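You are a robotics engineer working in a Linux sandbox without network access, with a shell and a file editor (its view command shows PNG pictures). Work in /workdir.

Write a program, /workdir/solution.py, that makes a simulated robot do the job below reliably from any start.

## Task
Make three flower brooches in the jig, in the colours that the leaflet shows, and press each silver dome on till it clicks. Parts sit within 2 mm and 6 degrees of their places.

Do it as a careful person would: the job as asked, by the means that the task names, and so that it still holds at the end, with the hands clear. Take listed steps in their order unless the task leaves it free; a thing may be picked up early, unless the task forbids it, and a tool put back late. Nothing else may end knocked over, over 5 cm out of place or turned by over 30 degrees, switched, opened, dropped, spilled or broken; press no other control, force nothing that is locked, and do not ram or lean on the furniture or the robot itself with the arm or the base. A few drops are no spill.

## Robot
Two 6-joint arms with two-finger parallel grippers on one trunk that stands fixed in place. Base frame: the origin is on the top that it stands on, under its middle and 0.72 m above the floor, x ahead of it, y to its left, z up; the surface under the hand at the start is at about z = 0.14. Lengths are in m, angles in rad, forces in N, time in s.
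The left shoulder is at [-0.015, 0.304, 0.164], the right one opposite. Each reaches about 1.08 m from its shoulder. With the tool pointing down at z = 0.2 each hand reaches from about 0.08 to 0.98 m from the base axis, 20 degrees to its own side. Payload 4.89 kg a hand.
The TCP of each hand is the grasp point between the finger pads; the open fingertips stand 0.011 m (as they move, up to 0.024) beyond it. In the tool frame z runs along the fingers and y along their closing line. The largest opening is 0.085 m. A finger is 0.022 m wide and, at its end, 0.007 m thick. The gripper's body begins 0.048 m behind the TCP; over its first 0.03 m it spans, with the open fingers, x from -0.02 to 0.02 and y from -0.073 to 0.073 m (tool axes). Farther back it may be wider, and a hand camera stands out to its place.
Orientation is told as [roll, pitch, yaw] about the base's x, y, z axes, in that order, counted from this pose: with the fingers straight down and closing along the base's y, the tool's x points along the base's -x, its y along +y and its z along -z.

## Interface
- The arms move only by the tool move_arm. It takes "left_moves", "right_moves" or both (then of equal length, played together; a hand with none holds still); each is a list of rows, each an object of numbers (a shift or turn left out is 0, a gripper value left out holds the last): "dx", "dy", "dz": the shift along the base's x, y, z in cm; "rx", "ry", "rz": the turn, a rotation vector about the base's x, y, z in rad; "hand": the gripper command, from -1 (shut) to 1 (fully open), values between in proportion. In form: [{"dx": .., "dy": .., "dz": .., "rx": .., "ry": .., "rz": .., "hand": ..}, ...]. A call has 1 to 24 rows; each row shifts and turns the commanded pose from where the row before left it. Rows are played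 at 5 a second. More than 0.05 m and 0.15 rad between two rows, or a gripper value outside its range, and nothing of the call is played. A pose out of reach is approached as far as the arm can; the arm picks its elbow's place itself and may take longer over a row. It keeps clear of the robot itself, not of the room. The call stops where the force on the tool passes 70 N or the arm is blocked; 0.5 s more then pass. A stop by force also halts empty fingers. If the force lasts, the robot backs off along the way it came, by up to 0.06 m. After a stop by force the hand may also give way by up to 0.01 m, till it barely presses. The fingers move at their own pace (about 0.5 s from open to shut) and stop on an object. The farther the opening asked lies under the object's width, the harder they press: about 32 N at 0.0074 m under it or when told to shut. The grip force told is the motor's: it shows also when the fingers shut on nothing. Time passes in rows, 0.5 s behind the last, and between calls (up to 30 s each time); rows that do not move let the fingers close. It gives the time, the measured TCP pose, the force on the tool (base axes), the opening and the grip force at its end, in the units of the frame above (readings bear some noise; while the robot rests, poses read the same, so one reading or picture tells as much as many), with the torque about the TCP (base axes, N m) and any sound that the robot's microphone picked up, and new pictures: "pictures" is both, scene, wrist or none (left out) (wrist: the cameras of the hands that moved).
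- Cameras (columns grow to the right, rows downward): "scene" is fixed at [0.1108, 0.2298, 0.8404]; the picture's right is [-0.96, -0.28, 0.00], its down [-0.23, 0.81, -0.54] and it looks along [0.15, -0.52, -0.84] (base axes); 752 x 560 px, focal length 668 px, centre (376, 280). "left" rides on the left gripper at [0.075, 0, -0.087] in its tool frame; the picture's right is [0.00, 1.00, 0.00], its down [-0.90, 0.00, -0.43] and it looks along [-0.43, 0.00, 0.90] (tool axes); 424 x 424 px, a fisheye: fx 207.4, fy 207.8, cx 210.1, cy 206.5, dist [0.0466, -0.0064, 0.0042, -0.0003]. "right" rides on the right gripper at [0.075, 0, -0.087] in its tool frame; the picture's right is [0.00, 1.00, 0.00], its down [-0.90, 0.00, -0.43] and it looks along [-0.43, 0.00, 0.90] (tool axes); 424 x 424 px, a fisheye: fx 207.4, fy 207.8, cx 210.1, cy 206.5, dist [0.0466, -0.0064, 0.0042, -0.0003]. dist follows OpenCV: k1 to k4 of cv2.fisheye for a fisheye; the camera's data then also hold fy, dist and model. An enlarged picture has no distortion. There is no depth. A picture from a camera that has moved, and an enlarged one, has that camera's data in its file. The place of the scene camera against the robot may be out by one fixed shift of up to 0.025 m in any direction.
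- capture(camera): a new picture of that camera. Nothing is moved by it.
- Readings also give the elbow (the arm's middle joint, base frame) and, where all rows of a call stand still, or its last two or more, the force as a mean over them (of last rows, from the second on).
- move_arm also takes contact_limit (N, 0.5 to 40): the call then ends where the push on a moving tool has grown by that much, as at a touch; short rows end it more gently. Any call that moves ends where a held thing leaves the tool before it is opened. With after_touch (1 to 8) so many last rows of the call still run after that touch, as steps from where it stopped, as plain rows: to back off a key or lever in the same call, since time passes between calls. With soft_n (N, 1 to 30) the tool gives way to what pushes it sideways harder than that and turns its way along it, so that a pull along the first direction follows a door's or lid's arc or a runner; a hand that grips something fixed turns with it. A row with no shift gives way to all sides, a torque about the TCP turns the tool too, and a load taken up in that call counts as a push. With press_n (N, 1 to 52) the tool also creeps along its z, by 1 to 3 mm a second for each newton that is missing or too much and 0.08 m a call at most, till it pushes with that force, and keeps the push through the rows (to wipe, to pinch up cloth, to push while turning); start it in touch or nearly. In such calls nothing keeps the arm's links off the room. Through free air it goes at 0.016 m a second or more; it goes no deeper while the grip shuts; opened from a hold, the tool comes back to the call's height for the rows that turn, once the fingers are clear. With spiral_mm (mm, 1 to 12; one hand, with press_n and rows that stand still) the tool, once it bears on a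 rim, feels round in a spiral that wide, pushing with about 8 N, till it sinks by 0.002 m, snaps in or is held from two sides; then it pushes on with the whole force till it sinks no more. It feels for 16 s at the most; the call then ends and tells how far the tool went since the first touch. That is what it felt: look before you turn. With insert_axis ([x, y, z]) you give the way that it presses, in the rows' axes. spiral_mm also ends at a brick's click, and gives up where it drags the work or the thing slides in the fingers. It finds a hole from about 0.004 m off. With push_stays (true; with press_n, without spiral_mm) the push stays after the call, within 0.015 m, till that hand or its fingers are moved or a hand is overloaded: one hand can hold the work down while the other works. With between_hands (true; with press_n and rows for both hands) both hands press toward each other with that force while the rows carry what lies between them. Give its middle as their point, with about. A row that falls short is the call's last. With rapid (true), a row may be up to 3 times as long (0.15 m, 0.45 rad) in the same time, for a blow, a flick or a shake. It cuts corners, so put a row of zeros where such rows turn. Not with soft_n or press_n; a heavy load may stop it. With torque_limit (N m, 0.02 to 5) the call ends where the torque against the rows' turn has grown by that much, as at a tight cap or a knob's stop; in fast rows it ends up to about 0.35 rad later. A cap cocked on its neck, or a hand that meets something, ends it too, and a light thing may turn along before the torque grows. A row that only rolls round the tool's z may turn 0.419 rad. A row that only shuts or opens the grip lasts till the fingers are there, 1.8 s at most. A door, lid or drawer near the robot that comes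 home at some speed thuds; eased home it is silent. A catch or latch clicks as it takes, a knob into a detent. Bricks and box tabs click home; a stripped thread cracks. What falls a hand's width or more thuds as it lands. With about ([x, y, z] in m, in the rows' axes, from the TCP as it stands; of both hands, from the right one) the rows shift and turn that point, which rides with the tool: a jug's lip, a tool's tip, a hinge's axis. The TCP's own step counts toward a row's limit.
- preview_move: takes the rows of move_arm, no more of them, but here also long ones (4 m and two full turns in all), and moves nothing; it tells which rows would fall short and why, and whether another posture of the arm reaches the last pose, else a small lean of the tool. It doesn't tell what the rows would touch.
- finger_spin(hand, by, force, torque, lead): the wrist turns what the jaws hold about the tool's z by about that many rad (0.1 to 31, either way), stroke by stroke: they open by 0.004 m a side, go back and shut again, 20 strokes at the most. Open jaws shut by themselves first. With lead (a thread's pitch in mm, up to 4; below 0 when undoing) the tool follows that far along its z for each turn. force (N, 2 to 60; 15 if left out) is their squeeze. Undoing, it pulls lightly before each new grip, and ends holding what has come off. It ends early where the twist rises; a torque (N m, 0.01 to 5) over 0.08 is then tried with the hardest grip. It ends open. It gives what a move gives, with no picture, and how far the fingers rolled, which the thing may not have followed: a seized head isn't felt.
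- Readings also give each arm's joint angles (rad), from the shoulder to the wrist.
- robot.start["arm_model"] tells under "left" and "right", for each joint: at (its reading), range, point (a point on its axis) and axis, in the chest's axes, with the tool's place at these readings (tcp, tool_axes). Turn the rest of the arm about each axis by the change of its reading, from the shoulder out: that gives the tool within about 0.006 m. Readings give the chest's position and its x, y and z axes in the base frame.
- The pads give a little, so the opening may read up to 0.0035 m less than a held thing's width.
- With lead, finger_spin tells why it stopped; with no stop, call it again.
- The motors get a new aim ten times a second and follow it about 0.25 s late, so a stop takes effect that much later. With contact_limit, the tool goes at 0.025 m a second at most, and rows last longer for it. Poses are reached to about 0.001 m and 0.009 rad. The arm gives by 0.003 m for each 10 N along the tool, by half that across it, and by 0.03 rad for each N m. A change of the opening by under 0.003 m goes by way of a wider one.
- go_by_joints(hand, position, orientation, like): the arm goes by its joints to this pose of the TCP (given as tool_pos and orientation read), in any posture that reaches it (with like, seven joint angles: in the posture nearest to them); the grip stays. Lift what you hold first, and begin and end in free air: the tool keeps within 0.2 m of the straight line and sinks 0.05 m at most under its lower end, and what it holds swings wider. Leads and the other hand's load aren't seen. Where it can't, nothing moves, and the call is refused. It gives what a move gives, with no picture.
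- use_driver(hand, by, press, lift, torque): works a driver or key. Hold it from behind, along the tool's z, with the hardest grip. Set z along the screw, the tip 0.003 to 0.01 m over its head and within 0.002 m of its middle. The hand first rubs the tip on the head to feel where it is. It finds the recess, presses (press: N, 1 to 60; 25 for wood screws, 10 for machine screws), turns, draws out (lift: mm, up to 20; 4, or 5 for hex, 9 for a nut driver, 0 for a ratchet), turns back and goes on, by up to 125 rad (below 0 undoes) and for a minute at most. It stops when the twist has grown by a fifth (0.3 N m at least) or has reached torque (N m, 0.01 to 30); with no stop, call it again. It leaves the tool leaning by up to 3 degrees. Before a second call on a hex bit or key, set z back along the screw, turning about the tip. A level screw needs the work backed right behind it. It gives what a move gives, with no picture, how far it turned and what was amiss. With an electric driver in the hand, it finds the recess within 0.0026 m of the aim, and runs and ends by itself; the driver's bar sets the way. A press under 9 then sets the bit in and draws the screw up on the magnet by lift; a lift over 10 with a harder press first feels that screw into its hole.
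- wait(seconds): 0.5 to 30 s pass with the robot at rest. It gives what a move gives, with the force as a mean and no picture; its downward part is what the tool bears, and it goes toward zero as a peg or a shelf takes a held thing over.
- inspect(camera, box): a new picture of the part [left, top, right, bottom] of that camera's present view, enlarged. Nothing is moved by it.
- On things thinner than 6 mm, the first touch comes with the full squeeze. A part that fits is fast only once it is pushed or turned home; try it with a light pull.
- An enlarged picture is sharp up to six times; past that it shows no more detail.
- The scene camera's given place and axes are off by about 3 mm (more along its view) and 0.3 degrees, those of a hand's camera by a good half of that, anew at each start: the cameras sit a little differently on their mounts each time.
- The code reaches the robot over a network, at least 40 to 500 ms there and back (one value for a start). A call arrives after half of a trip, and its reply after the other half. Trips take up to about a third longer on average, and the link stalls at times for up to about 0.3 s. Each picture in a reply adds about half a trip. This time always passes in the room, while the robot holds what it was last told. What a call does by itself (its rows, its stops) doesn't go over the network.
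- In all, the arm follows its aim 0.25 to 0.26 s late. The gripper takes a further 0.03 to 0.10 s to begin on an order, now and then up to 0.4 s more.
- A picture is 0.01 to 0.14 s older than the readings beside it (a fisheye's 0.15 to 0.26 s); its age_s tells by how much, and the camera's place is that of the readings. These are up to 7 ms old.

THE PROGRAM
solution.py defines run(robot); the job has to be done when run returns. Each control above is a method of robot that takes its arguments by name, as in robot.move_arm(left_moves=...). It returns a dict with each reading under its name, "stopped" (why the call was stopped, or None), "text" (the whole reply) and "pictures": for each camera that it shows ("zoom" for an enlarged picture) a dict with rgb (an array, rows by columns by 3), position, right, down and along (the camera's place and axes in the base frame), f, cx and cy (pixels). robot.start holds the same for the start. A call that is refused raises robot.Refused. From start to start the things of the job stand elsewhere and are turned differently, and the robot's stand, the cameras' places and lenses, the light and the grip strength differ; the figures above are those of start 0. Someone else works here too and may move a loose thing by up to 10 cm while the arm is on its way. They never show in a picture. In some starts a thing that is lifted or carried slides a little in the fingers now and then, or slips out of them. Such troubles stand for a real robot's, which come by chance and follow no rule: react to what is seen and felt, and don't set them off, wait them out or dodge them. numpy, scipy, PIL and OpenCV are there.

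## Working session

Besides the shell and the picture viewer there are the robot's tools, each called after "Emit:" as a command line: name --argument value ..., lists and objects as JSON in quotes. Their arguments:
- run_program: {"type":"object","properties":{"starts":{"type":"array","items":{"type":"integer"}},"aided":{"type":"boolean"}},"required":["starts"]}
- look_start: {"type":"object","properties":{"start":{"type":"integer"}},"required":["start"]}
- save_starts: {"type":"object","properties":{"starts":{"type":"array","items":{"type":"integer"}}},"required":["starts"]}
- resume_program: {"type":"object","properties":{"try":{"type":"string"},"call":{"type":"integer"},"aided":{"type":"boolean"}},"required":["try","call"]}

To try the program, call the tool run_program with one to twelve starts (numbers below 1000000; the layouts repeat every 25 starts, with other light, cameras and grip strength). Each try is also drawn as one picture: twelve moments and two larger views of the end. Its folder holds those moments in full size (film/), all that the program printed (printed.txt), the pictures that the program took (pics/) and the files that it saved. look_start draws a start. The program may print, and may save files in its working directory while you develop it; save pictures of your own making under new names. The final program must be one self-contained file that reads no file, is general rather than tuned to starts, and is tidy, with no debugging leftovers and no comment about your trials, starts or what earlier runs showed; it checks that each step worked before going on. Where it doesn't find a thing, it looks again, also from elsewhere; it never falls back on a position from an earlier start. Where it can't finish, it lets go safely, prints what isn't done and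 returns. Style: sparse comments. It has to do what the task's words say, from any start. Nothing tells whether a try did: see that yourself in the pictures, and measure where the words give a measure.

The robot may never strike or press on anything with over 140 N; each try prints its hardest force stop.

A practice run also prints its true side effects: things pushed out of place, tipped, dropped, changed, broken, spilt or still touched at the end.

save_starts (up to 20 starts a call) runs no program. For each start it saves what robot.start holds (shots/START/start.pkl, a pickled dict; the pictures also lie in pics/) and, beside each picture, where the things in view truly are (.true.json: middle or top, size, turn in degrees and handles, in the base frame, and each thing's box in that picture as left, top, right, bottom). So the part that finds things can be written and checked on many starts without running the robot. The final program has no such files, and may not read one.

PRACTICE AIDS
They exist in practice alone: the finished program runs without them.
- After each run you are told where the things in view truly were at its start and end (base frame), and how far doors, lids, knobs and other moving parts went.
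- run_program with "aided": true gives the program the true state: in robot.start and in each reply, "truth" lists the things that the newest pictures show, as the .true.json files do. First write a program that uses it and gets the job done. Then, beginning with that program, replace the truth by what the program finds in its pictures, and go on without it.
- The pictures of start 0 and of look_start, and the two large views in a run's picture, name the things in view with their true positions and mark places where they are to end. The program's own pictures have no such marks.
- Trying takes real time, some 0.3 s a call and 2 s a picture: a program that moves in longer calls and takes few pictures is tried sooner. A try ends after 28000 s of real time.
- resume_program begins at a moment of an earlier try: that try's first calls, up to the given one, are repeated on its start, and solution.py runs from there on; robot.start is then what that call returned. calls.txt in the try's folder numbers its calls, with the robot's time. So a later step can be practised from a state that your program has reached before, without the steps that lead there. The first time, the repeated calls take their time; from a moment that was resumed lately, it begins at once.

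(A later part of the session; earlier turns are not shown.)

```bash
cd /workdir; sed -n 286,420p src/b_job.py; cat src/dev.py src/drop.py
```

```text
        shapes = [fallen_outline(kind, UP, np.zeros(3), attitude) for row in attitudes(kind) for attitude in row]
        guesses = [guess for guess in candidates(wide, centre, .16, shapes, .25)
                   if self.space[cell_of(guess)] > -.01 and all(apart(guess, spot) > .008 for spot in taken)]
        found = []
        for guess in guesses[:14]:
            views = [arm.look_down(guess, .045, (.03, aside, .165)) for aside in (-.08, .08)]
            part = fit_fallen(views, kind, np.array([wide.at_height(guess, z) for z in np.arange(.004, .046, .003)]))
            new = all(apart(part.position, other.position) > .006 for other in known)
            if new and part.score > kind.proof - .04 and part.colour == lost.colour:
                found.append(part)
                if part.score > kind.proof + .05:
                    break
        if found:
            part = max(found, key=lambda fit: fit.score)
            part.failed = lost.failed
            if not part.mislaid:
                part.position[2], part.axis = 0, UP
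            self.parts.append(part)

    def map_table(self, view):
        """Add the wide plain areas that join up with the known table."""
        colours = view.sample(tint(cv2.GaussianBlur(view.rgb, (0, 0), 1.3)), MAP)
        steepness = np.sqrt(sum((g * g).sum(2) for g in gradients(colours)))
        plain = (steepness < .044) & view.covers(MAP)
        labels, count = ndimage.label(ndimage.binary_erosion(plain, iterations=2))
        shared = np.bincount(labels[self.table if self.table.any() else plain], minlength=count + 1)
        shared[0] = 0
        joined = shared > (400 if self.table.any() else shared.max() - 1)
        self.table |= ndimage.binary_dilation(joined[labels], iterations=2)
        top = tint(view.sample(view.rgb, MAP + JIG_TOP * UP))
        self.blue |= (top[..., 2] < -.25) & (top[..., 1] < 0) & view.covers(MAP + JIG_TOP * UP)
        return plain

    def identify(self, guess, radius):
        view = self.arm.look(guess + .008 * UP, radius)
        part = max((fit_part(view, kind, guess, .006) for kind in KINDS), key=lambda p: p.score)
        if part.seen:
            self.parts.append(part)
            self.table |= apart(MAP, part.position) < part.kind.radius + .012

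    def forget(self, part):
        self.parts = [other for other in self.parts if other is not part]

    def blue_oblongs(self):
        """The places and yaws at which the jig's shape best fits what looked blue."""
        yaws, scores = np.radians(np.arange(-90, 90, 3)), []
        for yaw in yaws:
            gap = (np.abs(turned(lattice(.14, CELL), -yaw)[..., :2]) - JIG_HALF).max(-1)
            inner, outer = gap < 0, np.abs(gap - .01) < .01
            scores.append(cv2.filter2D(np.float32(self.blue), -1, inner / inner.sum() - outer / outer.sum()))
        best = ndimage.gaussian_filter(np.max(scores, 0), 2) * (MAP[..., 0] < .5)
        peaks = (best == ndimage.maximum_filter(best, 15)) & (best > .3)
        order = np.argsort(-best[peaks])[:3]
        return zip(MAP[peaks][order], yaws[np.argmax(scores, 0)][peaks][order])

    def jig_sightings(self):
        """A close view, position and yaw for each blue oblong that proves to be the jig."""
        for centre, yaw in self.blue_oblongs():
            view = self.arm.look_down(centre + JIG_TOP * UP, .125, (.04, 0, .15))
            yaws = yaw + np.add.outer([0, PI], np.arange(-5, 6) * .015).ravel()
            position, yaw, score = fit_jig(view, centre, yaws, .016)
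            if score > .45:
                yield view, position, yaw

    def find_jig(self):
        """Find the jig, and use it to calibrate the hand camera."""
        arm = self.arm
        for view, position, yaw in self.jig_sightings():
            views = [view]
            for turn, height in ((1.3, .1), (2.4, .12), (-1.3, .1), (0, .075)):
                arm.go(position + .04 * heading(turn) + height * UP, turn)
                views.append(arm.look(position + JIG_TOP * UP, .115))
            fix, position, yaw, score = calibrate(views, position, yaw)
            if score > .55:
                arm.fix, self.jig, self.jig_yaw = fix, position, yaw
                self.table |= (self.from_jig(MAP) < .014) | (apart(MAP, arm.base) < .11)
                self.parts = [part for part in self.parts if self.from_jig(part.position) > 0]
                return True
        return False

    def follow_jig(self):
        """Find the jig again after it has been shifted."""
        self.blue[:] = False
        self.map_table(self.arm.look_down(self.jig, .24, (.075, 0, .27)))
        _, position, yaw = next(self.jig_sightings(), (None, self.jig, self.jig_yaw))
        for part in self.fitted:
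            part.position = position + turned(part.position - self.jig, yaw - self.jig_yaw)
        self.jig, self.jig_yaw = position, yaw
        self.table |= self.from_jig(MAP) < .014

    def measure_space(self):
        """Map the distance to the nearest place that is not known to be table, and so may be tall."""
        table = ndimage.binary_closing(self.table, iterations=2)
        self.space = CELL * (ndimage.distance_transform_edt(table) - ndimage.distance_transform_edt(~table))

    def room(self, points, ignore=None):
        """Distance to the nearest part or, for points lower than its top, the jig."""
        room = np.ones(points.shape[:-1])
        if self.jig is not None:
            room = np.where(points[..., 2] < .75 * JIG_TOP, self.from_jig(points), room)
        for part in self.parts + self.fitted:
            if part is not ignore:
                room = np.minimum(room, apart(points, part.position) - part.kind.radius)
        return room

    def crowding(self, grasp, part):
        """A cost for how near the fingers and the hand come to other things."""
        axes, reach = frame(grasp.yaw, grasp.pitch), grasp.width / 2 + .02
        fingers = [(x, s * reach, tip_length(grasp.width)) for x in (-.011, 0, .011) for s in (-1, 1)]
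        fingers, hand = (grasp.position + points @ axes.T for points in (np.array(fingers), HAND))
        return (150 * max(0, .01 - self.room(fingers, part).min())
                + 30 * max(0, .005 - self.space[cell_of(fingers)].min())
                + 8000 * max(0, .003 - self.space[cell_of(hand[hand[:, 2] < .16])].min()) ** 2)

    def grasps(self, part):
        """Ways to take a part, best first: upright where the arm reaches, else leaning in."""
        self.measure_space()
        distance, bearing = apart(part.position, self.arm.base), self.arm.bearing(part.position)
        options = []
        for pitch in np.radians([0, 15, 25, 35, 45, 52]):
            yaws = bearing + np.radians(np.arange(-110, 111, 10))
            if part.kind.petal and not part.tipped:
                yaws = part.yaw + (0 if pitch else PI / 2) + np.arange(10) * FIFTH / 2
            insets = (-.002, .004, .01) if pitch and part.kind is BACK and not part.tipped else (0.,)
            for yaw in yaws:
                swing = wrap(yaw - bearing - (.3 if pitch else 0))
                wrist = abs(distance + HAND_LENGTH * math.sin(pitch) * np.exp(1j * swing))
                if wrist < UPRIGHT_REACH or abs(swing) > 2:
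                    continue
                setbacks = sum(abs(wrap(yaw - tried.yaw)) + 2 * abs(pitch - tried.pitch) < .45
                               for tried in part.failed)
                axis = frame(yaw, pitch).T @ part.axis
                unhandy = 12 * axis[1] ** 2 + 5 * max(0, righting(axis)[1] - .6)
                for inset in insets:
                    cost = 3 * pitch + (.3 + pitch) * abs(swing) + 40 * (inset - insets[0]) + setbacks + unhandy


# ---------------- development shim ----------------
import builtins, pickle, time, traceback, sys
_LOG=[]; _J=[None]
def log(*a):
    t=_J[0].arm.reply.get('t',0) if _J[0] else 0
    with open('out.txt','a') as f: builtins.print('%6.1f c%d'%(t,_Proxy.n),*a,file=f)
def mm(x): return np.round(np.asarray(x,float)*1000,1).tolist()
class _Proxy:
    n=0; pics=0
    def __init__(s,r): s._r=r; s.start=r.start; s.Refused=r.Refused
    def __getattr__(s,name):
        def f(**k):
            r=getattr(s._r,name)(**k); _Proxy.n+=1
            if name=='inspect':
                a=_J[0].arm; _Proxy.pics+=1; fr=sys._getframe(2); fr=fr.f_back if fr.f_code.co_name=='look' else fr; fr=fr.f_back if fr.f_code.co_name=='look_down' else fr
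                r['pictures']['zoom']['id']=_Proxy.pics-1
                _LOG.append(dict(n=_Proxy.n,tag=fr.f_code.co_name,pos=a.position,ori=a.reply['right_orientation'],w=a.opening,fix=a.fix.copy(),fits=[],truth=r.get('truth')))
            elif name=='preview_move':
                if 'fall short' in r['text']: log('    preview',r['text'][:100].replace('\n',' '))
            else:
                with open('moves.txt','a') as g: builtins.print(_Proxy.n,sys._getframe(2).f_code.co_name,sys._getframe(3).f_code.co_name,len(k.get('right_moves',[])),mm(r['right_tool_pos']),r['right_orientation'],r['right_ft_force'],r['right_grip_width'],(r['stopped'] or '')[:150],file=g)
                ex=[l[:260] for l in r['text'].split('\n') if not l.startswith(('left','right_','right joints','chest','t:','head','The '))]
                ex=[l for l in ex if 'changed by as much' not in l and 'hardest press of base' not in l]
                if r['stopped'] or [l for l in ex if l and 'stops so far' not in l] or 'heard' in r['text'] or 'out of reach' in r['text'] or 'spiral_mm' in k: log('    !',sys._getframe(2).f_code.co_name,mm(r['right_tool_pos']),r['right_ft_force'],r['right_grip_width'],ex)
            return r
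        return f
_fit=fit_part
def fit_part(view,kind,guess,reach,axes=LEVEL):
    p=_fit(view,kind,guess,reach,axes); who=sys._getframe(1).f_code.co_name; i=view.picture.get('id')
    if i is not None:
        _LOG[i]['fits'].append((kind.name,np.array(guess),p.position.copy(),p.yaw,p.score,p.colour))
        if who!='<genexpr>' : log('  fit',who,'#%d'%i,kind.name,p.colour,'s%.2f'%p.score,'at',mm(p.position),'d',mm(p.position-guess),'yaw %.1f'%math.degrees(wrap(p.yaw+PI/2,FIFTH)) if kind.petal else '')
    return p
def _trace(cls,name,show=lambda s,*a:'',after=lambda s,r:r):
    f=getattr(cls,name)
    def g(s,*a,**k):
        log('>',name,show(s,*a))
        try: r=f(s,*a,**k)
        except (Lost,Blocked) as e: log('<',name,type(e).__name__.upper(),mm(_J[0].arm.position)); raise
        t=after(s,r)
        if t is not None: log('<',name,t)
        pickle.dump(_LOG,open('log.pkl','wb'))
        return r
    setattr(cls,name,g)
_id=Bench.identify
def _identify(s,guess,*a):
    n=len(s.parts); r=_id(s,guess,*a); F=_LOG[-1]['fits']
    log('  id #%d'%(len(_LOG)-1),mm(guess[:2]),[round(f[4],2) for f in F],'->',*([s.parts[-1].kind.name,s.parts[-1].colour] if len(s.parts)>n else [])); return r
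Bench.identify=_identify
_sj=Job.sight_jig
def _sight(s,v):
    r=_sj(s,v); log('  jig',mm(r[0][:2]),'s%.2f'%r[1]); return r
Job.sight_jig=_sight
_ff=fit_fallen
def fit_fallen(views,kind,ray):
    p=_ff(views,kind,ray); i=views[0].picture['id']
    _LOG[i]['fallen']=(kind.name,ray,p.position.copy(),p.axis.copy(),p.yaw,p.score)
    log('  fallen #%d'%i,kind.name,p.colour,'s%.2f'%p.score,mm(p.position),'tilt %.0f toward %.0f'%(math.degrees(math.acos(min(1,p.axis[2]))),math.degrees(math.atan2(p.axis[1],p.axis[0])))); return p
_trace(Bench,'find_fallen',lambda s,p,c:(p.kind.name,p.colour,mm(c[:2])),lambda s,r:len(s.parts))
_trace(Bench,'scan',lambda s,c,h:(mm(c[:2]),h))
_trace(Bench,'find_jig',after=lambda s,r:(r,mm(s.jig) if r else '',round(s.jig_yaw,4),mm(s.arm.fix),sorted((p.kind.name[0]+p.colour[:1]) for p in s.parts)))
_trace(Job,'read_leaflet',after=lambda s,r:[(p.colour,round(math.degrees(wrap(p.yaw+PI/2,FIFTH)),1),round(p.score,2)) for d in r for p in d.values()])
_trace(Job,'add',lambda s,k,i:'===== %s %d'%(k.name,i))
_trace(Job,'pick_up',lambda s,p:(p.kind.name,p.colour,mm(p.position),'d%.3f'%apart(p.position,s.arm.base)),lambda s,r:None if r else 'FAIL')
_trace(Job,'seize',lambda s,p,g:(round(math.degrees(g.yaw)),round(math.degrees(g.pitch)),mm(g.position),'crowd %.2f'%s.bench.crowding(g,p)),lambda s,r:(r,mm(s.arm.position),s.arm.opening,mm(s.arm.hold.offset) if r else ''))
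_trace(Job,'set_down'); _trace(Job,'press'); _trace(Bench,'follow_jig',after=lambda s,r:(mm(s.jig),s.jig_yaw)); _trace(Job,'straighten',lambda s,p,e:math.degrees(e))
_trace(Job,'fit',after=lambda s,r:None if r else 'FAIL'); _trace(Job,'sits',after=lambda s,r:None if r else 'FAIL')
_lg=Arm.let_go
def _let(s,*a):
    if s.hold: log('  let go at',mm(s.load),s.reply['right_ft_force'])
    _lg(s,*a)
Arm.let_go=_let
_init=Job.__init__
def _i(s,r): _init(s,r); _J[0]=s
Job.__init__=_i
_run=run
def run(robot):
    t0=time.process_time()
    try: _run(_Proxy(robot))
    except Exception: log(traceback.format_exc()); print(traceback.format_exc()[-700:])
    pickle.dump(_LOG,open('log.pkl','wb')); b=_J[0].bench
    cv2.imwrite('map.png',np.dstack([b.blue,b.table,0*b.table]).astype(np.uint8)*200)
    print('calls',_Proxy.n,'pics',_Proxy.pics,'cpu',round(time.process_time()-t0),'layers',[len(x) for x in b.stacks])

# forced drops
_rng=[None]; _cur=[None]; _dropped=set(); _calls=[0]; _mode=[0]
_add=Job.add
def _add2(s,k,i):
    if _rng[0] is None: _rng[0]=np.random.default_rng(int(abs(s.bench.parts[0].position[0])*1e3)+SEED)
    _cur[0]=(k.name,i); _calls[0]=0; _mode[0]=_rng[0].choice(MODES); return _add(s,k,i)
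Job.add=_add2
_play=Arm.play
def dropped(s):
    return s.look(s.position*[1,1,0]+.01*UP,.08)
def _play2(s,**k):
    who=sys._getframe(2).f_code.co_name
    if s.hold and who=='fit' and _cur[0] not in _dropped and _cur[0][0] in DROP and 'contact_limit' not in k:
        _calls[0]+=1
        if _calls[0]==(1 if _mode[0]<5 else 2):
            rows=[dict(r) for r in k['right_moves']]; n=max(0,len(rows)-1-(_mode[0] if _mode[0]<5 else 0))
            rows=rows[:n+3]+[{}]*2; rows=[dict(r) for r in rows]
            rows[n+(_mode[0]>=5)]['hand']=float(np.clip((s.hold.width+.006)/.0425-1,-1,1))
            s.robot.move_arm(right_moves=rows); _dropped.add(_cur[0])
            s.reply=s.robot.move_arm(right_moves=[dict(hand=float(np.clip((s.hold.width-.009)/.0425-1,-1,1)))])
            log('  DROP mode',_mode[0],mm(s.position),'#%d'%len(_LOG)); dropped(s)
            k=dict(right_moves=[{}])
    return _play(s,**k)
Arm.play=_play2
```

```bash
cd /workdir; ls runs | tail -8; ls runs/020_start7; tail -30 runs/020_start7/out.txt | cut -c1-220; tail -5 runs/020_start7/printed.txt
```

```text
019_start15
019_start21
019_start23
019_start3
020_start15
020_start2
020_start21
020_start7
calls.txt
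film
film.png
log.pkl
map.png
moves.txt
out.txt
pics
printed.txt
solution.py
 518.5 c456     ! _play2 [220.4, -118.4, 21.7] [-0.7, 0.0, 0.4] 0.0482 []
 521.2 c456   let go at [220.5, -120.2, -0.6] [-0.7, 0.0, 0.4]
 523.5 c458 > find_fallen ('large flower', 'green', [220.0, -120.0])
 532.2 c466   fallen #132 large flower green s0.74 [220.2, -118.5, -3.7] tilt 1 toward 93
 532.2 c466 < find_fallen 9
 532.2 c466 > add ===== large flower 0
 532.2 c466 > pick_up ('large flower', 'green', [220.2, -118.5, 0.0], 'd0.341')
 536.6 c470   fit pick_up #134 large flower green s0.76 at [219.8, -119.3, 0.0] d [-0.4, -0.8, 0.0] yaw 27.2
 536.6 c470 > seize (387, 0, [220.5, -120.6, 22.0], 'crowd 0.00')
 543.1 c475   fit seize #135 large flower green s0.75 at [219.0, -118.8, 0.0] d [-0.8, 0.5, 0.0] yaw 28.4
 543.1 c475 < seize (True, [220.1, -120.4, 21.6], 0.048, [0.2, 2.0, 21.6])
 544.5 c476 > fit 
 547.2 c479   jig [0.3, 0.1] s0.57
 547.2 c479   fit track #136 large flower green s0.74 at [334.2, -279.2, 49.7] d [0.0, 0.3, 0.6] yaw -0.6
 551.8 c483     ! _play2 [334.9, -280.3, 40.5] [0.4, 0.4, 1.4] 0.048 []
 559.1 c486   let go at [334.3, -278.4, 18.4] [-0.7, 0.5, -1.0]
 560.0 c487 > sits 
 562.0 c490   jig [0.2, 0.6] s0.67
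 562.0 c490   fit sits #137 large flower green s0.79 at [334.5, -278.1, 18.5] d [0.3, 0.3, 0.0] yaw -1.0
 562.0 c490   fit sits #137 large flower green s0.79 at [334.5, -278.1, 18.5] d [0.3, 0.3, 0.0] yaw -1.0
 562.0 c490 > add ===== large flower 1
 562.0 c490 > pick_up ('large flower', 'orange', [65.6, -118.6, 0.0], 'd0.301')
 571.9 c495   fit pick_up #138 large flower orange s0.78 at [62.8, -119.2, 0.0] d [-2.8, -0.6, 0.0] yaw 30.0
 571.9 c495 > seize (138, 0, [61.8, -120.3, 22.0], 'crowd 0.00')
 578.0 c500   fit seize #139 large flower orange s0.67 at [63.3, -118.6, 0.0] d [0.5, 0.6, 0.0] yaw 29.4
 578.0 c500 < seize (True, [61.6, -119.5, 22.2], 0.0478, [0.5, -1.7, 22.2])
 580.5 c502 > fit 
 580.5 c502 > set_down 
 585.1 c505     ! _play2 [139.5, -108.2, 22.3] [-0.1, -0.7, 1.6] 0.0478 []
 587.9 c505   let go at [141.0, -109.1, 0.1] [-0.1, -0.7, 1.6]
The brooches are not done: the rows must be a list of 1 to 24 entries.
calls 509 pics 140 cpu 66 layers [2, 1, 1]
```

```bash
cd /workdir; sed -n 499,510p runs/020_start7/calls.txt | cut -c1-260; sed -n 420,432p src/b_job.py; grep -v "  id " runs/020_start15/out.txt | grep -n "" | sed -n '/DROP/,$p' | cut -c1-170 | head -90
```

```text
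499 578.0 s move_arm
500 578.0 s inspect
501 579.3 s move_arm
502 580.5 s move_arm
503 582.9 s move_arm
504 585.1 s move_arm
505 587.9 s move_arm
506 588.8 s move_arm
507 590.2 s move_arm
508 591.2 s move_arm
509 593.1 s move_arm
                    cost = 3 * pitch + (.3 + pitch) * abs(swing) + 40 * (inset - insets[0]) + setbacks + unhandy
                    options.append((cost + self.crowding(grasp_on(part, yaw, pitch, inset), part), yaw, pitch, inset))
        return [option[1:] for option in sorted(options)]

    def open_spot(self, near, room, pitch=0.):
        """A place in an upright hand's reach with this much bare room, and the yaw for a hand leaning over it."""
        self.measure_space()
        spots = MAP[::5, ::5].reshape(-1, 3)
        yaws = np.arctan2(*(spots - self.arm.base).T[1::-1]) + (.3 if pitch else 0)
        lean = math.sin(pitch) * np.column_stack([np.cos(yaws), np.sin(yaws), 0 * yaws])
        reach = apart([spots, spots + HAND_LENGTH * lean], self.arm.base).min(0)
        cost = (apart(spots, near) + 10 * np.maximum(room - self.room(spots), 0)
                + 4 * np.maximum(.12 - self.space[cell_of(spots)], 0)
18:  82.3 c77   DROP mode 1 [331.8, -330.1, 89.8] #49
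19:  83.5 c79 < fit LOST [331.8, -330.1, 89.8]
20:  84.6 c80 > sits 
21:  85.5 c82   jig [0.5, -0.1] s0.85
22:  85.5 c82   fit sits #50 back  s0.35 at [332.2, -331.4, 10.0] d [-1.1, -0.4, 0.0] 
23:  85.5 c82 < sits FAIL
24:  85.5 c82 > find_fallen ('back', '', [331.8, -330.1])
25:  93.2 c90   fallen #52 back  s0.71 [386.0, -311.4, -1.9] tilt 0 toward -154
26:  93.2 c90 < find_fallen 12
27:  93.2 c90 > add ===== back 0
28:  93.2 c90 > pick_up ('back', '', [386.0, -311.4, 0.0], 'd0.344')
29:  98.5 c94   fit pick_up #54 back  s0.66 at [385.6, -312.1, 0.0] d [-0.4, -0.7, 0.0] 
30:  98.5 c94 > seize (8, 0, [385.6, -312.1, 35.1], 'crowd 0.00')
31: 105.4 c99   fit seize #55 back  s0.37 at [386.0, -313.0, 0.0] d [0.4, -0.9, 0.0] 
32: 105.4 c99 < seize (True, [386.1, -312.1, 35.1], 0.0064, [0.6, 0.0, 35.1])
33: 107.2 c100 > fit 
34: 109.2 c103   jig [0.2, 0.2] s0.59
35: 112.7 c106     ! _play2 [334.0, -331.0, 50.2] [0.5, -0.7, 0.2] 0.0064 []
36: 119.0 c111     ! _play2 [333.0, -330.6, 45.1] [-0.2, -0.2, 0.0] 0.0064 []
37: 121.4 c112   let go at [332.4, -330.7, 10.0] [0.2, 0.5, -0.2]
38: 122.5 c113 > sits 
39: 124.7 c116   jig [0.4, -0.2] s0.81
40: 124.7 c116   fit sits #57 back  s0.76 at [333.3, -331.7, 10.0] d [0.1, -0.6, 0.0] 
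41: 124.7 c116 > add ===== back 1
42: 124.7 c116 > pick_up ('back', '', [191.6, -274.0, 0.0], 'd0.197')
43: 129.3 c120   fit pick_up #58 back  s0.73 at [190.0, -270.3, 0.0] d [-1.6, 3.7, 0.0] 
44: 129.3 c120 > seize (68, 25, [189.9, -270.6, 37.5], 'crowd 0.00')
45: 137.2 c126   fit seize #59 back  s0.19 at [189.9, -272.0, 0.0] d [-0.1, -1.7, 0.0] 
46: 137.2 c126 < seize (True, [190.4, -270.9, 37.8], 0.0061, [-16.3, 0.0, 34.1])
47: 138.8 c127 > set_down 
48: 143.1 c130     ! _play2 [141.2, -110.8, 37.9] [0.8, -0.1, 0.8] 0.0061 []
49: 145.9 c130   let go at [141.2, -110.0, 0.1] [0.8, -0.1, 0.8]
50: 148.3 c132 > add ===== back 1
51: 148.3 c132 > pick_up ('back', '', [186.6, -177.3, 0.0], 'd0.274')
52: 151.4 c136   fit pick_up #60 back  s0.67 at [185.9, -175.7, 0.0] d [-0.7, 1.6, 0.0] 
53: 151.4 c136 > seize (62, 0, [185.9, -175.7, 35.1], 'crowd 0.00')
54: 159.3 c142   fit seize #61 back  s0.37 at [185.5, -175.1, 0.0] d [-0.4, 0.6, 0.0] 
55: 159.3 c142 < seize (True, [185.6, -175.3, 35.4], 0.0057, [0.3, 0.0, 35.4])
56: 160.9 c143 > fit 
57: 166.3 c146   DROP mode 5 [332.2, -256.6, 61.1] #62
58: 167.4 c149   jig [0.1, 0.1] s0.57
59: 167.4 c150     ! _play2 [332.7, -256.5, 61.0] [-0.7, 1.1, 0.5] 0.006 []
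60: 170.7 c153     ! _play2 [333.3, -255.4, 60.9] [0.1, 0.0, 0.6] 0.006 []
61: 173.1 c155     ! _play2 [333.1, -255.9, 61.0] [0.0, 0.6, 0.2] 0.006 []
62: 175.5 c157     ! _play2 [332.4, -255.9, 60.9] [-0.3, -0.3, 0.0] 0.006 []
63: 178.7 c160     ! _play2 [334.7, -256.4, 61.4] [-0.8, -0.9, 0.3] 0.006 []
64: 182.2 c163     ! _play2 [333.5, -256.8, 61.5] [-0.2, 1.5, 0.2] 0.006 []
65: 187.0 c168     ! _play2 [332.5, -254.6, 61.0] [-0.4, 0.4, 0.5] 0.006 []
66: 189.4 c170     ! _play2 [333.9, -255.9, 60.9] [-0.1, 0.5, -0.5] 0.006 []
67: 192.6 c173     ! _play2 [332.6, -256.7, 61.3] [-0.2, 0.5, 1.2] 0.006 []
68: 198.5 c179     ! _play2 [332.9, -255.1, 61.1] [0.1, 0.9, 0.0] 0.006 []
69: 200.8 c181     ! _play2 [334.6, -254.8, 61.3] [-1.1, -0.3, 0.6] 0.006 []
70: 202.2 c182     ! _play2 [334.6, -254.5, 61.3] [0.5, -1.4, 0.4] 0.006 []
71: 204.7 c183 < fit FAIL
72: 204.7 c183 > set_down 
73: 204.7 c184     ! _play2 [347.5, -76.9, 89.4] [0.4, 0.2, -0.1] 0.0 ['stopped in row 8 (right hand): the held thing left the tool; the commanded pose is now the measure
74: 207.2 c184 < set_down LOST [347.5, -76.9, 89.4]
75: 208.3 c185 > find_fallen ('back', '', [347.5, -77.2])
76: 217.9 c193   fallen #65 back  s0.38 [333.3, -181.0, 6.9] tilt 7 toward 155
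77: 224.1 c197   fallen #67 back  s0.24 [257.4, -217.8, -1.8] tilt 31 toward 114
78: 231.3 c201   fallen #69 back  s0.32 [368.6, -146.6, 10.5] tilt 100 toward 178
79: 239.4 c205   fallen #71 back  s0.21 [466.0, -232.0, 5.8] tilt 90 toward -90
80: 246.7 c209   fallen #73 back  s0.25 [330.6, -93.0, 19.5] tilt 92 toward 76
81: 253.2 c213   fallen #75 back  s0.32 [287.3, -234.6, 1.2] tilt 77 toward -0
82: 259.0 c217   fallen #77 back  s0.21 [354.6, -172.0, 24.7] tilt 116 toward 178
83: 265.1 c221   fallen #79 back  s0.17 [291.6, -185.9, 32.3] tilt 65 toward -1
84: 270.7 c225   fallen #81 back  s0.19 [358.3, -197.0, 13.4] tilt 94 toward 178
85: 277.1 c229   fallen #83 back  s0.25 [285.5, -164.7, 10.0] tilt 77 toward 12
86: 284.2 c233   fallen #85 back  s0.17 [440.2, -31.1, 32.5] tilt 117 toward -124
87: 290.9 c237   fallen #87 back  s0.23 [255.3, -119.4, 10.4] tilt 111 toward 127
88: 297.4 c241   fallen #89 back  s0.19 [281.2, -109.1, 1.6] tilt 63 toward 119
89: 303.2 c245   fallen #91 back  s0.11 [239.9, 70.9, 7.1] tilt 91 toward 109
90: 303.2 c245 < find_fallen 10
91: 303.2 c245 > add ===== back 1
92: 303.2 c245 > pick_up ('back', '', [141.2, -110.0, 0.0], 'd0.321')
93: 310.1 c249   fit pick_up #93 back  s0.65 at [140.1, -110.5, 0.0] d [-1.1, -0.5, 0.0] 
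94: 310.1 c249 > seize (75, 0, [140.1, -110.5, 35.1], 'crowd 0.00')
95: 317.2 c254   fit seize #94 back  s0.37 at [140.0, -110.0, 0.0] d [-0.1, 0.5, 0.0] 
96: 317.2 c254 < seize (True, [140.4, -110.3, 35.5], 0.006, [0.0, 0.0, 35.5])
97: 318.8 c255 < pick_up LOST [140.6, -111.7, 89.2]
98: 319.9 c256 > find_fallen ('back', '', [140.5, -111.6])
99: 329.6 c264   fallen #96 back  s0.44 [114.1, -101.8, 7.2] tilt 113 toward 163
100: 336.0 c268   fallen #98 back  s0.23 [294.2, -146.5, 23.9] tilt 111 toward -101
101: 336.0 c268 < find_fallen 9
102: 336.0 c268 > add ===== back 1
103: 336.0 c268 > scan ([80.0, -100.0], 0.27)
104: 340.7 c271 > scan ([300.0, -400.0], 0.27)
105: 344.6 c273 > scan ([320.0, -650.0], 0.27)
106: 347.4 c275 > scan ([500.0, -400.0], 0.27)
107: 351.3 c284 > scan ([500.0, -120.0], 0.27)
```

```bash
cd /workdir; for d in runs/020_*; do echo == $d; grep -E "fallen #|> find_fallen|< find_fallen|DROP|LOST|not done|> add" $d/out.txt | cut -c8-130 | awk '/fallen #/{ match($0,/s0\.[0-9]+|s-0\.[0-9]+/); s=substr($0,RSTART+1,RLENGTH-1)+0; if (s<.36) {low++; next}} {if(low){print "      ("low" low)"; low=0}; print}' | grep -v "< find_fallen" | head -70; done
```

```text
== runs/020_start15
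c62 > add ===== back 0
c77   DROP mode 1 [331.8, -330.1, 89.8] #49
c79 < fit LOST [331.8, -330.1, 89.8]
c82 > find_fallen ('back', '', [331.8, -330.1])
c90   fallen #52 back  s0.71 [386.0, -311.4, -1.9] tilt 0 toward -154
c90 > add ===== back 0
c116 > add ===== back 1
c132 > add ===== back 1
c146   DROP mode 5 [332.2, -256.6, 61.1] #62
c184 < set_down LOST [347.5, -76.9, 89.4]
c185 > find_fallen ('back', '', [347.5, -77.2])
c193   fallen #65 back  s0.38 [333.3, -181.0, 6.9] tilt 7 toward 155
      (13 low)
c245 > add ===== back 1
c255 < pick_up LOST [140.6, -111.7, 89.2]
c256 > find_fallen ('back', '', [140.5, -111.6])
c264   fallen #96 back  s0.44 [114.1, -101.8, 7.2] tilt 113 toward 163
      (1 low)
c268 > add ===== back 1
c331 > add ===== back 2
c396 > add ===== large flower 0
c408   DROP mode 4 [319.5, -280.1, 77.2] #204
c410 < fit LOST [319.5, -280.1, 77.2]
c411 > find_fallen ('large flower', 'green', [319.5, -280.1])
c419   fallen #206 large flower green s0.82 [295.5, -203.9, 14.9] tilt 2 toward -80
c419 > add ===== large flower 0
c434 > find_fallen ('large flower', 'green', [220.0, -150.0])
c442   fallen #210 large flower green s0.78 [219.1, -148.4, -2.1] tilt 0 toward -82
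c442 > add ===== large flower 0
c464 > add ===== small flower 0
c479 > add ===== small flower 0
c491   DROP mode 2 [330.8, -329.9, 78.7] #220
c493 < fit LOST [330.8, -329.9, 78.7]
c497 > find_fallen ('small flower', 'yellow', [330.8, -329.9])
c505   fallen #223 small flower yellow s0.75 [330.3, -384.1, -1.7] tilt 7 toward -115
c505 > add ===== small flower 0
c526 > add ===== dome 0
c541   DROP mode 4 [331.9, -330.7, 81.4] #231
c543 < fit LOST [331.9, -330.7, 81.4]
c547 > find_fallen ('dome', '', [331.9, -330.7])
c555   fallen #234 dome  s0.69 [388.8, -369.6, -2.3] tilt 6 toward 34
c555 > add ===== dome 0
== runs/020_start2
c67 > add ===== back 0
c81   DROP mode 4 [336.5, -371.6, 91.5] #55
c83 < fit LOST [336.5, -371.6, 91.5]
c84 > find_fallen ('back', '', [336.5, -371.6])
c92   fallen #57 back  s0.67 [323.3, -292.3, 15.9] tilt 0 toward 167
c92 > add ===== back 0
c110 > find_fallen ('back', '', [250.0, -190.0])
c118   fallen #61 back  s0.63 [250.7, -188.0, -0.9] tilt 1 toward 134
c118 > add ===== back 0
c128 < pick_up LOST [249.7, -188.4, 88.3]
c129 > find_fallen ('back', '', [249.9, -188.3])
c137   fallen #66 back  s0.61 [250.6, -186.7, -1.3] tilt 1 toward 142
c137 > add ===== back 0
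c165 > add ===== back 1
c181 > add ===== back 1
c193   DROP mode 2 [332.4, -353.3, 87.7] #76
c195 < fit LOST [332.4, -353.3, 87.7]
c198 > find_fallen ('back', '', [332.4, -353.3])
c206   fallen #79 back  s0.41 [331.4, -357.2, 17.0] tilt 126 toward 48
c210   fallen #81 back  s0.65 [307.5, -272.3, 15.8] tilt 0 toward 122
c210 > add ===== back 1
c226 > find_fallen ('back', '', [250.0, -190.0])
c234   fallen #85 back  s0.61 [249.6, -189.8, -0.6] tilt 1 toward 136
c234 > add ===== back 1
c260 > add ===== back 2
c273   DROP mode 4 [304.9, -246.5, 88.3] #93
c275 < fit LOST [304.9, -246.5, 88.3]
c276 > find_fallen ('back', '', [305.0, -246.5])
c284   fallen #95 back  s0.64 [259.9, -197.7, -0.7] tilt 0 toward 115
c284 > add ===== back 2
c308 > add ===== large flower 0
c325 > add ===== large flower 0
c337   DROP mode 2 [330.1, -426.1, 77.4] #105
c339 < fit LOST [330.1, -426.1, 77.4]
c343 > find_fallen ('large flower', 'green', [330.1, -426.1])
c351   fallen #108 large flower green s0.77 [318.6, -330.9, 17.1] tilt 5 toward 127
c351 > add ===== large flower 0
c367 > find_fallen ('large flower', 'green', [410.0, -520.0])
c375   fallen #112 large flower green s0.86 [409.3, -520.6, -0.2] tilt 2 toward -167
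c375 > add ===== large flower 0
c399 > add ===== large flower 1
c416   DROP mode 3 [341.5, -327.4, 72.1] #120
c418 < fit LOST [341.5, -327.4, 72.1]
c422 > find_fallen ('large flower', 'orange', [341.5, -327.4])
c430   fallen #123 large flower orange s0.75 [373.1, -249.1, 8.7] tilt 23 toward 3
c430 > add ===== large flower 1
c444 < set_down LOST [319.7, -144.1, 61.6]
c445 > find_fallen ('large flower', 'orange', [319.6, -144.1])
c453   fallen #127 large flower orange s0.77 [323.4, -119.3, -0.5] tilt 1 toward 174
c453 > add ===== large flower 1
c481 > add ===== large flower 2
c495   DROP mode 1 [335.1, -281.3, 75.5] #135
c497 < fit LOST [335.1, -281.3, 75.6]
c501 > find_fallen ('large flower', 'pink', [335.1, -281.3])
c509   fallen #138 large flower pink s0.78 [329.8, -232.4, 9.9] tilt 26 toward 89
c509 > add ===== large flower 2
c525 > find_fallen ('large flower', 'pink', [340.0, -140.0])
c533   fallen #142 large flower pink s0.82 [338.6, -141.5, -0.5] tilt 2 toward 176
c533 > add ===== large flower 2
c562 > add ===== small flower 0
c575 < pick_up LOST [222.6, -584.7, 82.1]
c576 > find_fallen ('small flower', 'yellow', [222.7, -584.9])
c584   fallen #151 small flower yellow s0.84 [219.8, -586.4, -0.0] tilt 3 toward -158
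c584 > add ===== small flower 0
c597 < set_down LOST [404.6, -569.1, 52.4]
c598 > find_fallen ('small flower', 'yellow', [404.6, -569.1])
c606   fallen #156 small flower yellow s0.87 [397.9, -579.6, -0.2] tilt 4 toward -170
c606 > add ===== small flower 0
c622   DROP mode 3 [343.5, -457.2, 81.6] #160
c624 < fit LOST [343.5, -457.2, 81.6]
== runs/020_start21
c63 > add ===== back 0
c77   DROP mode 1 [334.2, -330.3, 89.7] #50
c79 < fit LOST [334.2, -330.3, 89.7]
c82 > find_fallen ('back', '', [334.2, -330.3])
c90   fallen #53 back  s0.42 [333.7, -257.3, 15.7] tilt 123 toward 51
c94   fallen #55 back  s0.44 [334.3, -332.2, 15.3] tilt 130 toward 57
c98   fallen #57 back  s0.65 [356.7, -311.9, 14.7] tilt 0 toward 89
c98 > add ===== back 0
c112 > find_fallen ('back', '', [220.0, -170.0])
c120   fallen #61 back  s0.41 [334.3, -182.2, 13.8] tilt 124 toward 48
c124   fallen #63 back  s0.62 [221.2, -171.8, -1.9] tilt 0 toward 117
c124 > add ===== back 0
c139 > add ===== back 0
c164 > add ===== back 1
c177   DROP mode 0 [334.2, -256.2, 88.9] #73
c179 < fit LOST [334.2, -256.2, 88.9]
c182 > find_fallen ('back', '', [334.2, -256.2])
c190   fallen #76 back  s0.64 [319.6, -245.1, 15.4] tilt 1 toward 71
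c190 > add ===== back 1
c204 > find_fallen ('back', '', [220.0, -170.0])
c212   fallen #80 back  s0.61 [221.5, -171.4, -2.1] tilt 1 toward 72
c212 > add ===== back 1
c246 > add ===== back 2
c261   DROP mode 2 [333.7, -179.8, 89.1] #88
c263 < fit LOST [333.7, -179.8, 89.1]
c266 > find_fallen ('back', '', [333.7, -179.8])
c274   fallen #91 back  s0.40 [333.5, -177.4, 15.1] tilt 126 toward -49
c278   fallen #93 back  s0.59 [269.4, -165.9, 14.3] tilt 116 toward 179
c278 > add ===== back 2
c292 > find_fallen ('back', '', [220.0, -170.0])
c300   fallen #97 back  s0.61 [231.2, -161.4, -1.6] tilt 1 toward 89
c300 > add ===== back 2
c327 > add ===== large flower 0
c339   DROP mode 3 [329.9, -309.1, 74.7] #105
c341 < fit LOST [329.9, -309.1, 74.7]
c345 > find_fallen ('large flower', 'green', [329.9, -309.1])
c353   fallen #108 large flower green s0.75 [318.9, -272.4, 16.0] tilt 7 toward -151
c353 > add ===== large flower 0
c368 > find_fallen ('large flower', 'green', [220.0, -170.0])
c376   fallen #112 large flower green s0.77 [218.6, -172.0, -2.3] tilt 4 toward -166
c376 > add ===== large flower 0
c400 > add ===== large flower 1
c414   DROP mode 4 [354.1, -229.9, 77.5] #120
c416 < fit LOST [354.1, -229.9, 77.6]
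c417 > find_fallen ('large flower', 'orange', [354.1, -229.9])
c425   fallen #122 large flower orange s0.79 [393.4, -191.6, -0.8] tilt 4 toward -170
c425 > add ===== large flower 1
c447 > add ===== large flower 2
c461   DROP mode 2 [335.0, -179.5, 76.7] #130
c463 < fit LOST [335.0, -179.5, 76.7]
c467 > find_fallen ('large flower', 'pink', [335.0, -179.5])
c475   fallen #133 large flower pink s0.83 [369.8, -118.9, -0.4] tilt 3 toward 180
c475 > add ===== large flower 2
c485 > add ===== large flower 2
c493 > add ===== large flower 2
c517 > add ===== small flower 0
c530   DROP mode 0 [332.9, -331.9, 80.0] #145
c532 < fit LOST [332.9, -331.9, 80.0]
c536 > find_fallen ('small flower', 'yellow', [332.9, -331.9])
c544   fallen #148 small flower yellow s0.78 [335.0, -377.8, 6.7] tilt 31 toward -91
c544 > add ===== small flower 0
c558 > find_fallen ('small flower', 'yellow', [220.0, -170.0])
c566   fallen #152 small flower yellow s0.84 [218.1, -167.9, -0.0] tilt 2 toward 170
c566 > add ===== small flower 0
c590 > add ===== small flower 1
c608 > add ===== small flower 1
c620   DROP mode 1 [290.7, -229.7, 78.9] #162
c622 < fit LOST [290.7, -229.7, 78.9]
c623 > find_fallen ('small flower', 'red', [290.7, -229.7])
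c631   fallen #164 small flower red s0.84 [247.8, -190.9, -1.1] tilt 4 toward -174
== runs/020_start7
c61 > add ===== back 0
c76 > add ===== back 0
c92   DROP mode 5 [333.5, -281.7, 60.0] #51
c142 > add ===== back 0
c164 > add ===== back 1
c176   DROP mode 1 [333.3, -203.3, 89.4] #60
c178 < fit LOST [333.3, -203.3, 89.4]
c181 > find_fallen ('back', '', [333.3, -203.3])
      (1 low)
c193   fallen #65 back  s0.40 [337.0, -129.6, 6.2] tilt 25 toward 177
c197   fallen #67 back  s0.61 [307.7, -186.5, 14.0] tilt 0 toward 149
c197 > add ===== back 1
c211 > find_fallen ('back', '', [220.0, -120.0])
c219   fallen #71 back  s0.62 [222.2, -118.3, -4.1] tilt 0 toward -102
c219 > add ===== back 1
c243 > add ===== back 2
c254 < pick_up LOST [470.4, -386.3, 90.3]
c255 > find_fallen ('back', '', [470.7, -386.3])
c263   fallen #80 back  s0.65 [468.8, -327.0, -1.8] tilt 1 toward 179
c263 > add ===== back 2
c277   DROP mode 2 [333.9, -128.4, 91.6] #84
c279 < fit LOST [333.9, -128.4, 91.6]
c282 > find_fallen ('back', '', [334.4, -128.7])
c290   fallen #87 back  s0.37 [337.4, -129.0, 4.1] tilt 27 toward 172
c294   fallen #89 back  s0.51 [467.8, -205.5, 11.2] tilt 91 toward 63
      (12 low)
c342 > add ===== back 2
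c358 > find_fallen ('back', '', [390.0, 0.0])
c366   fallen #117 back  s0.66 [383.1, -12.2, -3.2] tilt 0 toward 179
c366 > add ===== back 2
c415 > add ===== large flower 0
c429   DROP mode 1 [334.8, -280.7, 78.2] #125
c431 < fit LOST [334.8, -280.7, 78.2]
c435 > find_fallen ('large flower', 'green', [334.8, -280.7])
c443   fallen #128 large flower green s0.75 [324.7, -228.7, 15.6] tilt 3 toward -105
c443 > add ===== large flower 0
c458 > find_fallen ('large flower', 'green', [220.0, -120.0])
c466   fallen #132 large flower green s0.74 [220.2, -118.5, -3.7] tilt 1 toward 93
c466 > add ===== large flower 0
c490 > add ===== large flower 1
```

```bash
cd /workdir; for d in runs/020_start2 runs/020_start21; do echo == $d; grep -v "  id " $d/out.txt | sed -n '/===== dome 0/,$p' | grep -E "fallen #|> find_fallen|DROP|LOST|not done|> add|seize|FAIL" | cut -c8-130 | head -70; cat $d/printed.txt; done
```

```text
== runs/020_start2
c854 > add ===== dome 0
c859 > seize (-10, 0, [421.4, -352.4, 25.9], 'crowd 0.00')
c866   fit seize #205 dome  s0.60 at [421.1, -352.0, 0.0] d [-0.3, 0.4, 0.0] 
c866 < seize (True, [421.3, -352.5, 25.7], 0.017, [0.4, 0.0, 25.7])
c870   DROP mode 2 [334.3, -431.1, 81.4] #206
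c872 < fit LOST [334.3, -431.2, 81.4]
c876 < sits FAIL
c876 > find_fallen ('dome', '', [334.3, -431.1])
c884   fallen #209 dome  s0.62 [378.6, -450.3, -1.2] tilt 1 toward 168
c884 > add ===== dome 0
c888 > seize (-5, 0, [377.0, -450.1, 25.9], 'crowd 0.00')
c893   fit seize #212 dome  s0.65 at [377.3, -449.0, 0.0] d [0.3, 1.1, 0.0] 
c893 < seize (True, [377.3, -449.5, 25.4], 0.0171, [0.2, 0.0, 25.4])
c907 > add ===== dome 1
c911 > seize (-4, 25, [218.2, -490.5, 28.3], 'crowd 0.00')
c916   fit seize #216 dome  s0.64 at [216.9, -489.3, 0.0] d [0.4, 1.1, 0.0] 
c916 < seize (True, [218.2, -489.9, 29.0], 0.0171, [-11.1, 0.0, 26.8])
c922 > add ===== dome 1
c926 > seize (-24, 0, [331.2, -538.1, 25.9], 'crowd 0.00')
c931   fit seize #218 dome  s0.65 at [331.0, -538.0, 0.0] d [-0.2, 0.1, 0.0] 
c931 < seize (True, [330.9, -538.0, 25.7], 0.0173, [0.0, 0.0, 25.7])
c934   DROP mode 2 [335.1, -355.1, 80.5] #219
c936 < fit LOST [335.1, -355.1, 80.5]
c940 < sits FAIL
c940 > find_fallen ('dome', '', [335.1, -355.1])
c948   fallen #222 dome  s0.33 [345.4, -414.5, 18.3] tilt 49 toward -141
c952   fallen #224 dome  s0.25 [472.6, -198.1, 0.8] tilt 29 toward 76
c956   fallen #226 dome  s0.23 [296.2, -409.8, 35.1] tilt 91 toward -89
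c960   fallen #228 dome  s0.62 [347.0, -476.2, 11.6] tilt 138 toward 37
c960 > add ===== dome 1
c963 > seize (39, 52, [358.5, -467.0, 24.7], 'crowd 2.01')
c965 < seize (False, [378.0, -451.2, 47.2], 0.034, '')
c966 > find_fallen ('dome', '', [347.0, -476.2])
c973   fallen #231 dome  s0.63 [346.8, -476.3, 10.9] tilt 138 toward 37
c973 < pick_up FAIL
c973 > add ===== dome 1
c976 > seize (49, 35, [352.8, -470.3, 27.0], 'crowd 1.55')
c978 < seize (False, [359.6, -463.2, 44.7], 0.0341, '')
c979 > find_fallen ('dome', '', [346.8, -476.3])
c986   fallen #234 dome  s0.62 [346.8, -476.1, 11.2] tilt 137 toward 36
c986 < pick_up FAIL
c986 > add ===== dome 1
c989 > seize (39, 25, [350.5, -473.2, 27.5], 'crowd 2.23')
c991 < seize (False, [356.0, -470.5, 43.6], 0.0341, '')
c992 > find_fallen ('dome', '', [346.8, -476.1])
c999   fallen #237 dome  s0.63 [346.6, -476.4, 11.8] tilt 138 toward 36
c999 < pick_up FAIL
c999 > add ===== dome 1
c1002 > seize (19, 45, [357.8, -471.7, 26.3], 'crowd 2.56')
c1004 < seize (False, [368.8, -468.0, 42.5], 0.0335, '')
c1005 > find_fallen ('dome', '', [346.6, -476.4])
c1012   fallen #240 dome  s0.64 [346.9, -476.3, 11.9] tilt 138 toward 36
c1012 < pick_up FAIL
c1012 > add ===== dome 1
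c1015 > seize (39, 52, [358.4, -467.2, 25.0], 'crowd 1.99')
c1017 < seize (False, [373.9, -456.1, 42.7], 0.0344, '')
c1018 > find_fallen ('dome', '', [346.9, -476.3])
c1025   fallen #243 dome  s0.64 [347.0, -476.4, 11.5] tilt 138 toward 36
c1025 < pick_up FAIL
c1025 > add ===== dome 1
c1028 > seize (49, 15, [348.0, -476.2, 27.3], 'crowd 1.73')
c1030 < seize (False, [351.5, -473.4, 42.2], 0.034, '')
c1031 > find_fallen ('dome', '', [347.0, -476.4])
c1038   fallen #246 dome  s0.57 [346.7, -476.6, 11.1] tilt 139 toward 36
c1038 < pick_up FAIL
c1038 > add ===== dome 1
c1041 > seize (59, 45, [353.9, -466.9, 25.8], 'crowd 1.50')
c1042 < seize (False, [368.7, -443.9, 57.9], 0.0339, '')
c1043 > find_fallen ('dome', '', [346.7, -476.6])
c1050   fallen #249 dome  s0.56 [346.7, -476.4, 11.0] tilt 139 toward 36
Brooch 3 is not done: no dome was found.
calls 1190 pics 319 cpu 149 layers [4, 4, 3]
== runs/020_start21
c738 > add ===== dome 0
c743 > seize (21, 0, [468.5, -266.5, 25.9], 'crowd 3.53')
c748   fit seize #187 dome  s0.67 at [468.4, -266.7, 0.0] d [-0.1, -0.2, 0.0] 
c748 < seize (True, [468.8, -266.4, 26.4], 0.0174, [0.5, 0.0, 26.4])
c752   DROP mode 2 [336.4, -330.6, 82.0] #188
c754 < fit LOST [336.4, -330.7, 82.0]
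c758 < sits FAIL
c758 > find_fallen ('dome', '', [336.4, -330.7])
c766   fallen #191 dome  s0.67 [376.4, -274.8, 0.1] tilt 2 toward 156
c766 > add ===== dome 0
c770 > seize (5, 0, [375.4, -274.1, 25.9], 'crowd 1.31')
c775   fit seize #194 dome  s0.52 at [375.1, -274.3, 0.0] d [-0.3, -0.2, 0.0] 
c775 < seize (True, [375.4, -274.7, 26.0], 0.0172, [0.0, 0.0, 26.0])
c790 > seize (-4, 0, [335.3, -330.7, 50.7], 'crowd 0.00')
c795   fit seize #197 small flower yellow s0.63 at [334.8, -330.2, 26.8] d [-0.5, -0.5, 0.0] yaw -3.7
c795 < seize (True, [335.0, -331.3, 51.1], 0.0329, [0.2, 1.1, 24.3])
c800 > add ===== dome 1
c806 > seize (51, 52, [105.1, -304.6, 25.3], 'crowd 0.10')
c811   fit seize #200 dome  s0.67 at [98.0, -314.3, 0.0] d [0.2, -0.6, 0.0] 
c811 < seize (True, [104.9, -305.3, 25.0], 0.0169, [-12.8, 0.0, 24.3])
c817 > add ===== dome 1
c821 > seize (68, 0, [168.8, -149.6, 25.9], 'crowd 0.00')
c826   fit seize #202 dome  s0.67 at [169.1, -149.8, 0.0] d [0.3, -0.2, 0.0] 
c826 < seize (True, [168.6, -149.6, 26.4], 0.0172, [-0.1, 0.0, 26.4])
c829   DROP mode 4 [300.8, -233.2, 81.5] #203
c831 < fit LOST [300.8, -233.2, 81.5]
c832 > find_fallen ('dome', '', [300.8, -233.2])
c840   fallen #205 dome  s0.62 [261.6, -201.0, -1.0] tilt 2 toward 155
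c840 > add ===== dome 1
c844 > seize (27, 0, [260.4, -201.3, 25.9], 'crowd 0.00')
c850   fit seize #208 dome  s0.52 at [260.1, -201.1, 0.0] d [-0.3, 0.2, 0.0] 
c850 < seize (True, [260.2, -200.8, 25.9], 0.0177, [0.4, 0.0, 25.9])
c869 > seize (19, 0, [336.2, -255.7, 40.5], 'crowd 0.88')
c874   fit seize #211 large flower orange s0.60 at [335.3, -254.1, 18.5] d [-0.4, 0.2, 0.0] yaw 18.6
c874 < seize (True, [336.0, -254.9, 40.1], 0.0475, [0.4, 0.9, 21.6])
c879 > add ===== dome 2
c884 > seize (-68, 0, [344.0, -512.6, 25.9], 'crowd 0.45')
c889   fit seize #214 dome  s0.68 at [345.6, -512.1, 0.0] d [1.6, 0.5, 0.0] 
c889 < seize (True, [344.4, -512.6, 26.6], 0.0176, [-0.1, 0.0, 26.6])
c893   DROP mode 3 [337.0, -207.5, 83.4] #215
c895 < fit LOST [337.0, -207.5, 83.4]
c899 < sits FAIL
c899 > find_fallen ('dome', '', [337.0, -207.5])
c907   fallen #218 dome  s0.46 [360.1, -303.0, 28.0] tilt 154 toward 180
c911   fallen #220 dome  s0.29 [326.7, -312.3, 19.4] tilt 40 toward -74
c915   fallen #222 dome  s0.26 [305.8, -324.0, 15.3] tilt 94 toward 178
c919   fallen #224 dome  s0.22 [306.2, -172.2, 11.0] tilt 93 toward 179
c923   fallen #226 dome  s0.22 [307.4, -245.3, 4.2] tilt 93 toward 179
c927   fallen #228 dome  s0.30 [305.9, -355.1, 15.1] tilt 93 toward 179
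c931   fallen #230 dome  s0.24 [301.8, -186.1, 14.1] tilt 54 toward 6
c935   fallen #232 dome  s0.11 [265.8, -202.8, 9.9] tilt 91 toward 94
c935 > add ===== dome 2
c938 > seize (21, 0, [358.2, -303.0, 41.1], 'crowd 1.71')
c943   fit seize #234 dome  s0.15 at [359.8, -302.9, 28.0] d [-0.3, 0.1, 0.0] 
c943 < seize (True, [358.5, -302.7, 40.6], 0.0167, [-1.4, 0.0, 12.6])
c949 > find_fallen ('dome', '', [220.0, -170.0])
c957   fallen #236 dome  s0.57 [217.6, -184.7, 8.8] tilt 177 toward -5
c957 > add ===== dome 2
c960 > seize (76, 52, [220.7, -173.4, 24.5], 'crowd 0.00')
c966   fit seize #238 dome  s0.32 at [219.6, -182.0, 8.8] d [2.0, 2.7, 0.0] 
c966 < seize (True, [220.9, -174.1, 24.3], 0.0175, [-5.4, 0.0, 18.3])
c972 > find_fallen ('dome', '', [310.0, -50.0])
c980   fallen #240 dome  s0.56 [313.7, -35.8, 11.2] tilt 176 toward -5
c980 > add ===== dome 2
c983 > seize (47, 45, [320.4, -29.2, 25.8], 'crowd 0.01')
c989   fit seize #242 dome  s0.40 at [314.0, -35.6, 11.2] d [0.3, 0.2, 0.0] 
c989 < seize (True, [320.2, -29.0, 25.2], 0.0169, [-3.2, 0.0, 16.6])
c995 > find_fallen ('dome', '', [350.0, -50.0])
c1003   fallen #244 dome  s0.33 [351.4, -46.2, 6.1] tilt 121 toward -32
c1007   fallen #246 dome  s0.27 [305.5, -174.3, 16.1] tilt 94 toward 178
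Brooch 3 is not done: no dome was found.
calls 1109 pics 313 cpu 153 layers [4, 4, 3]
```

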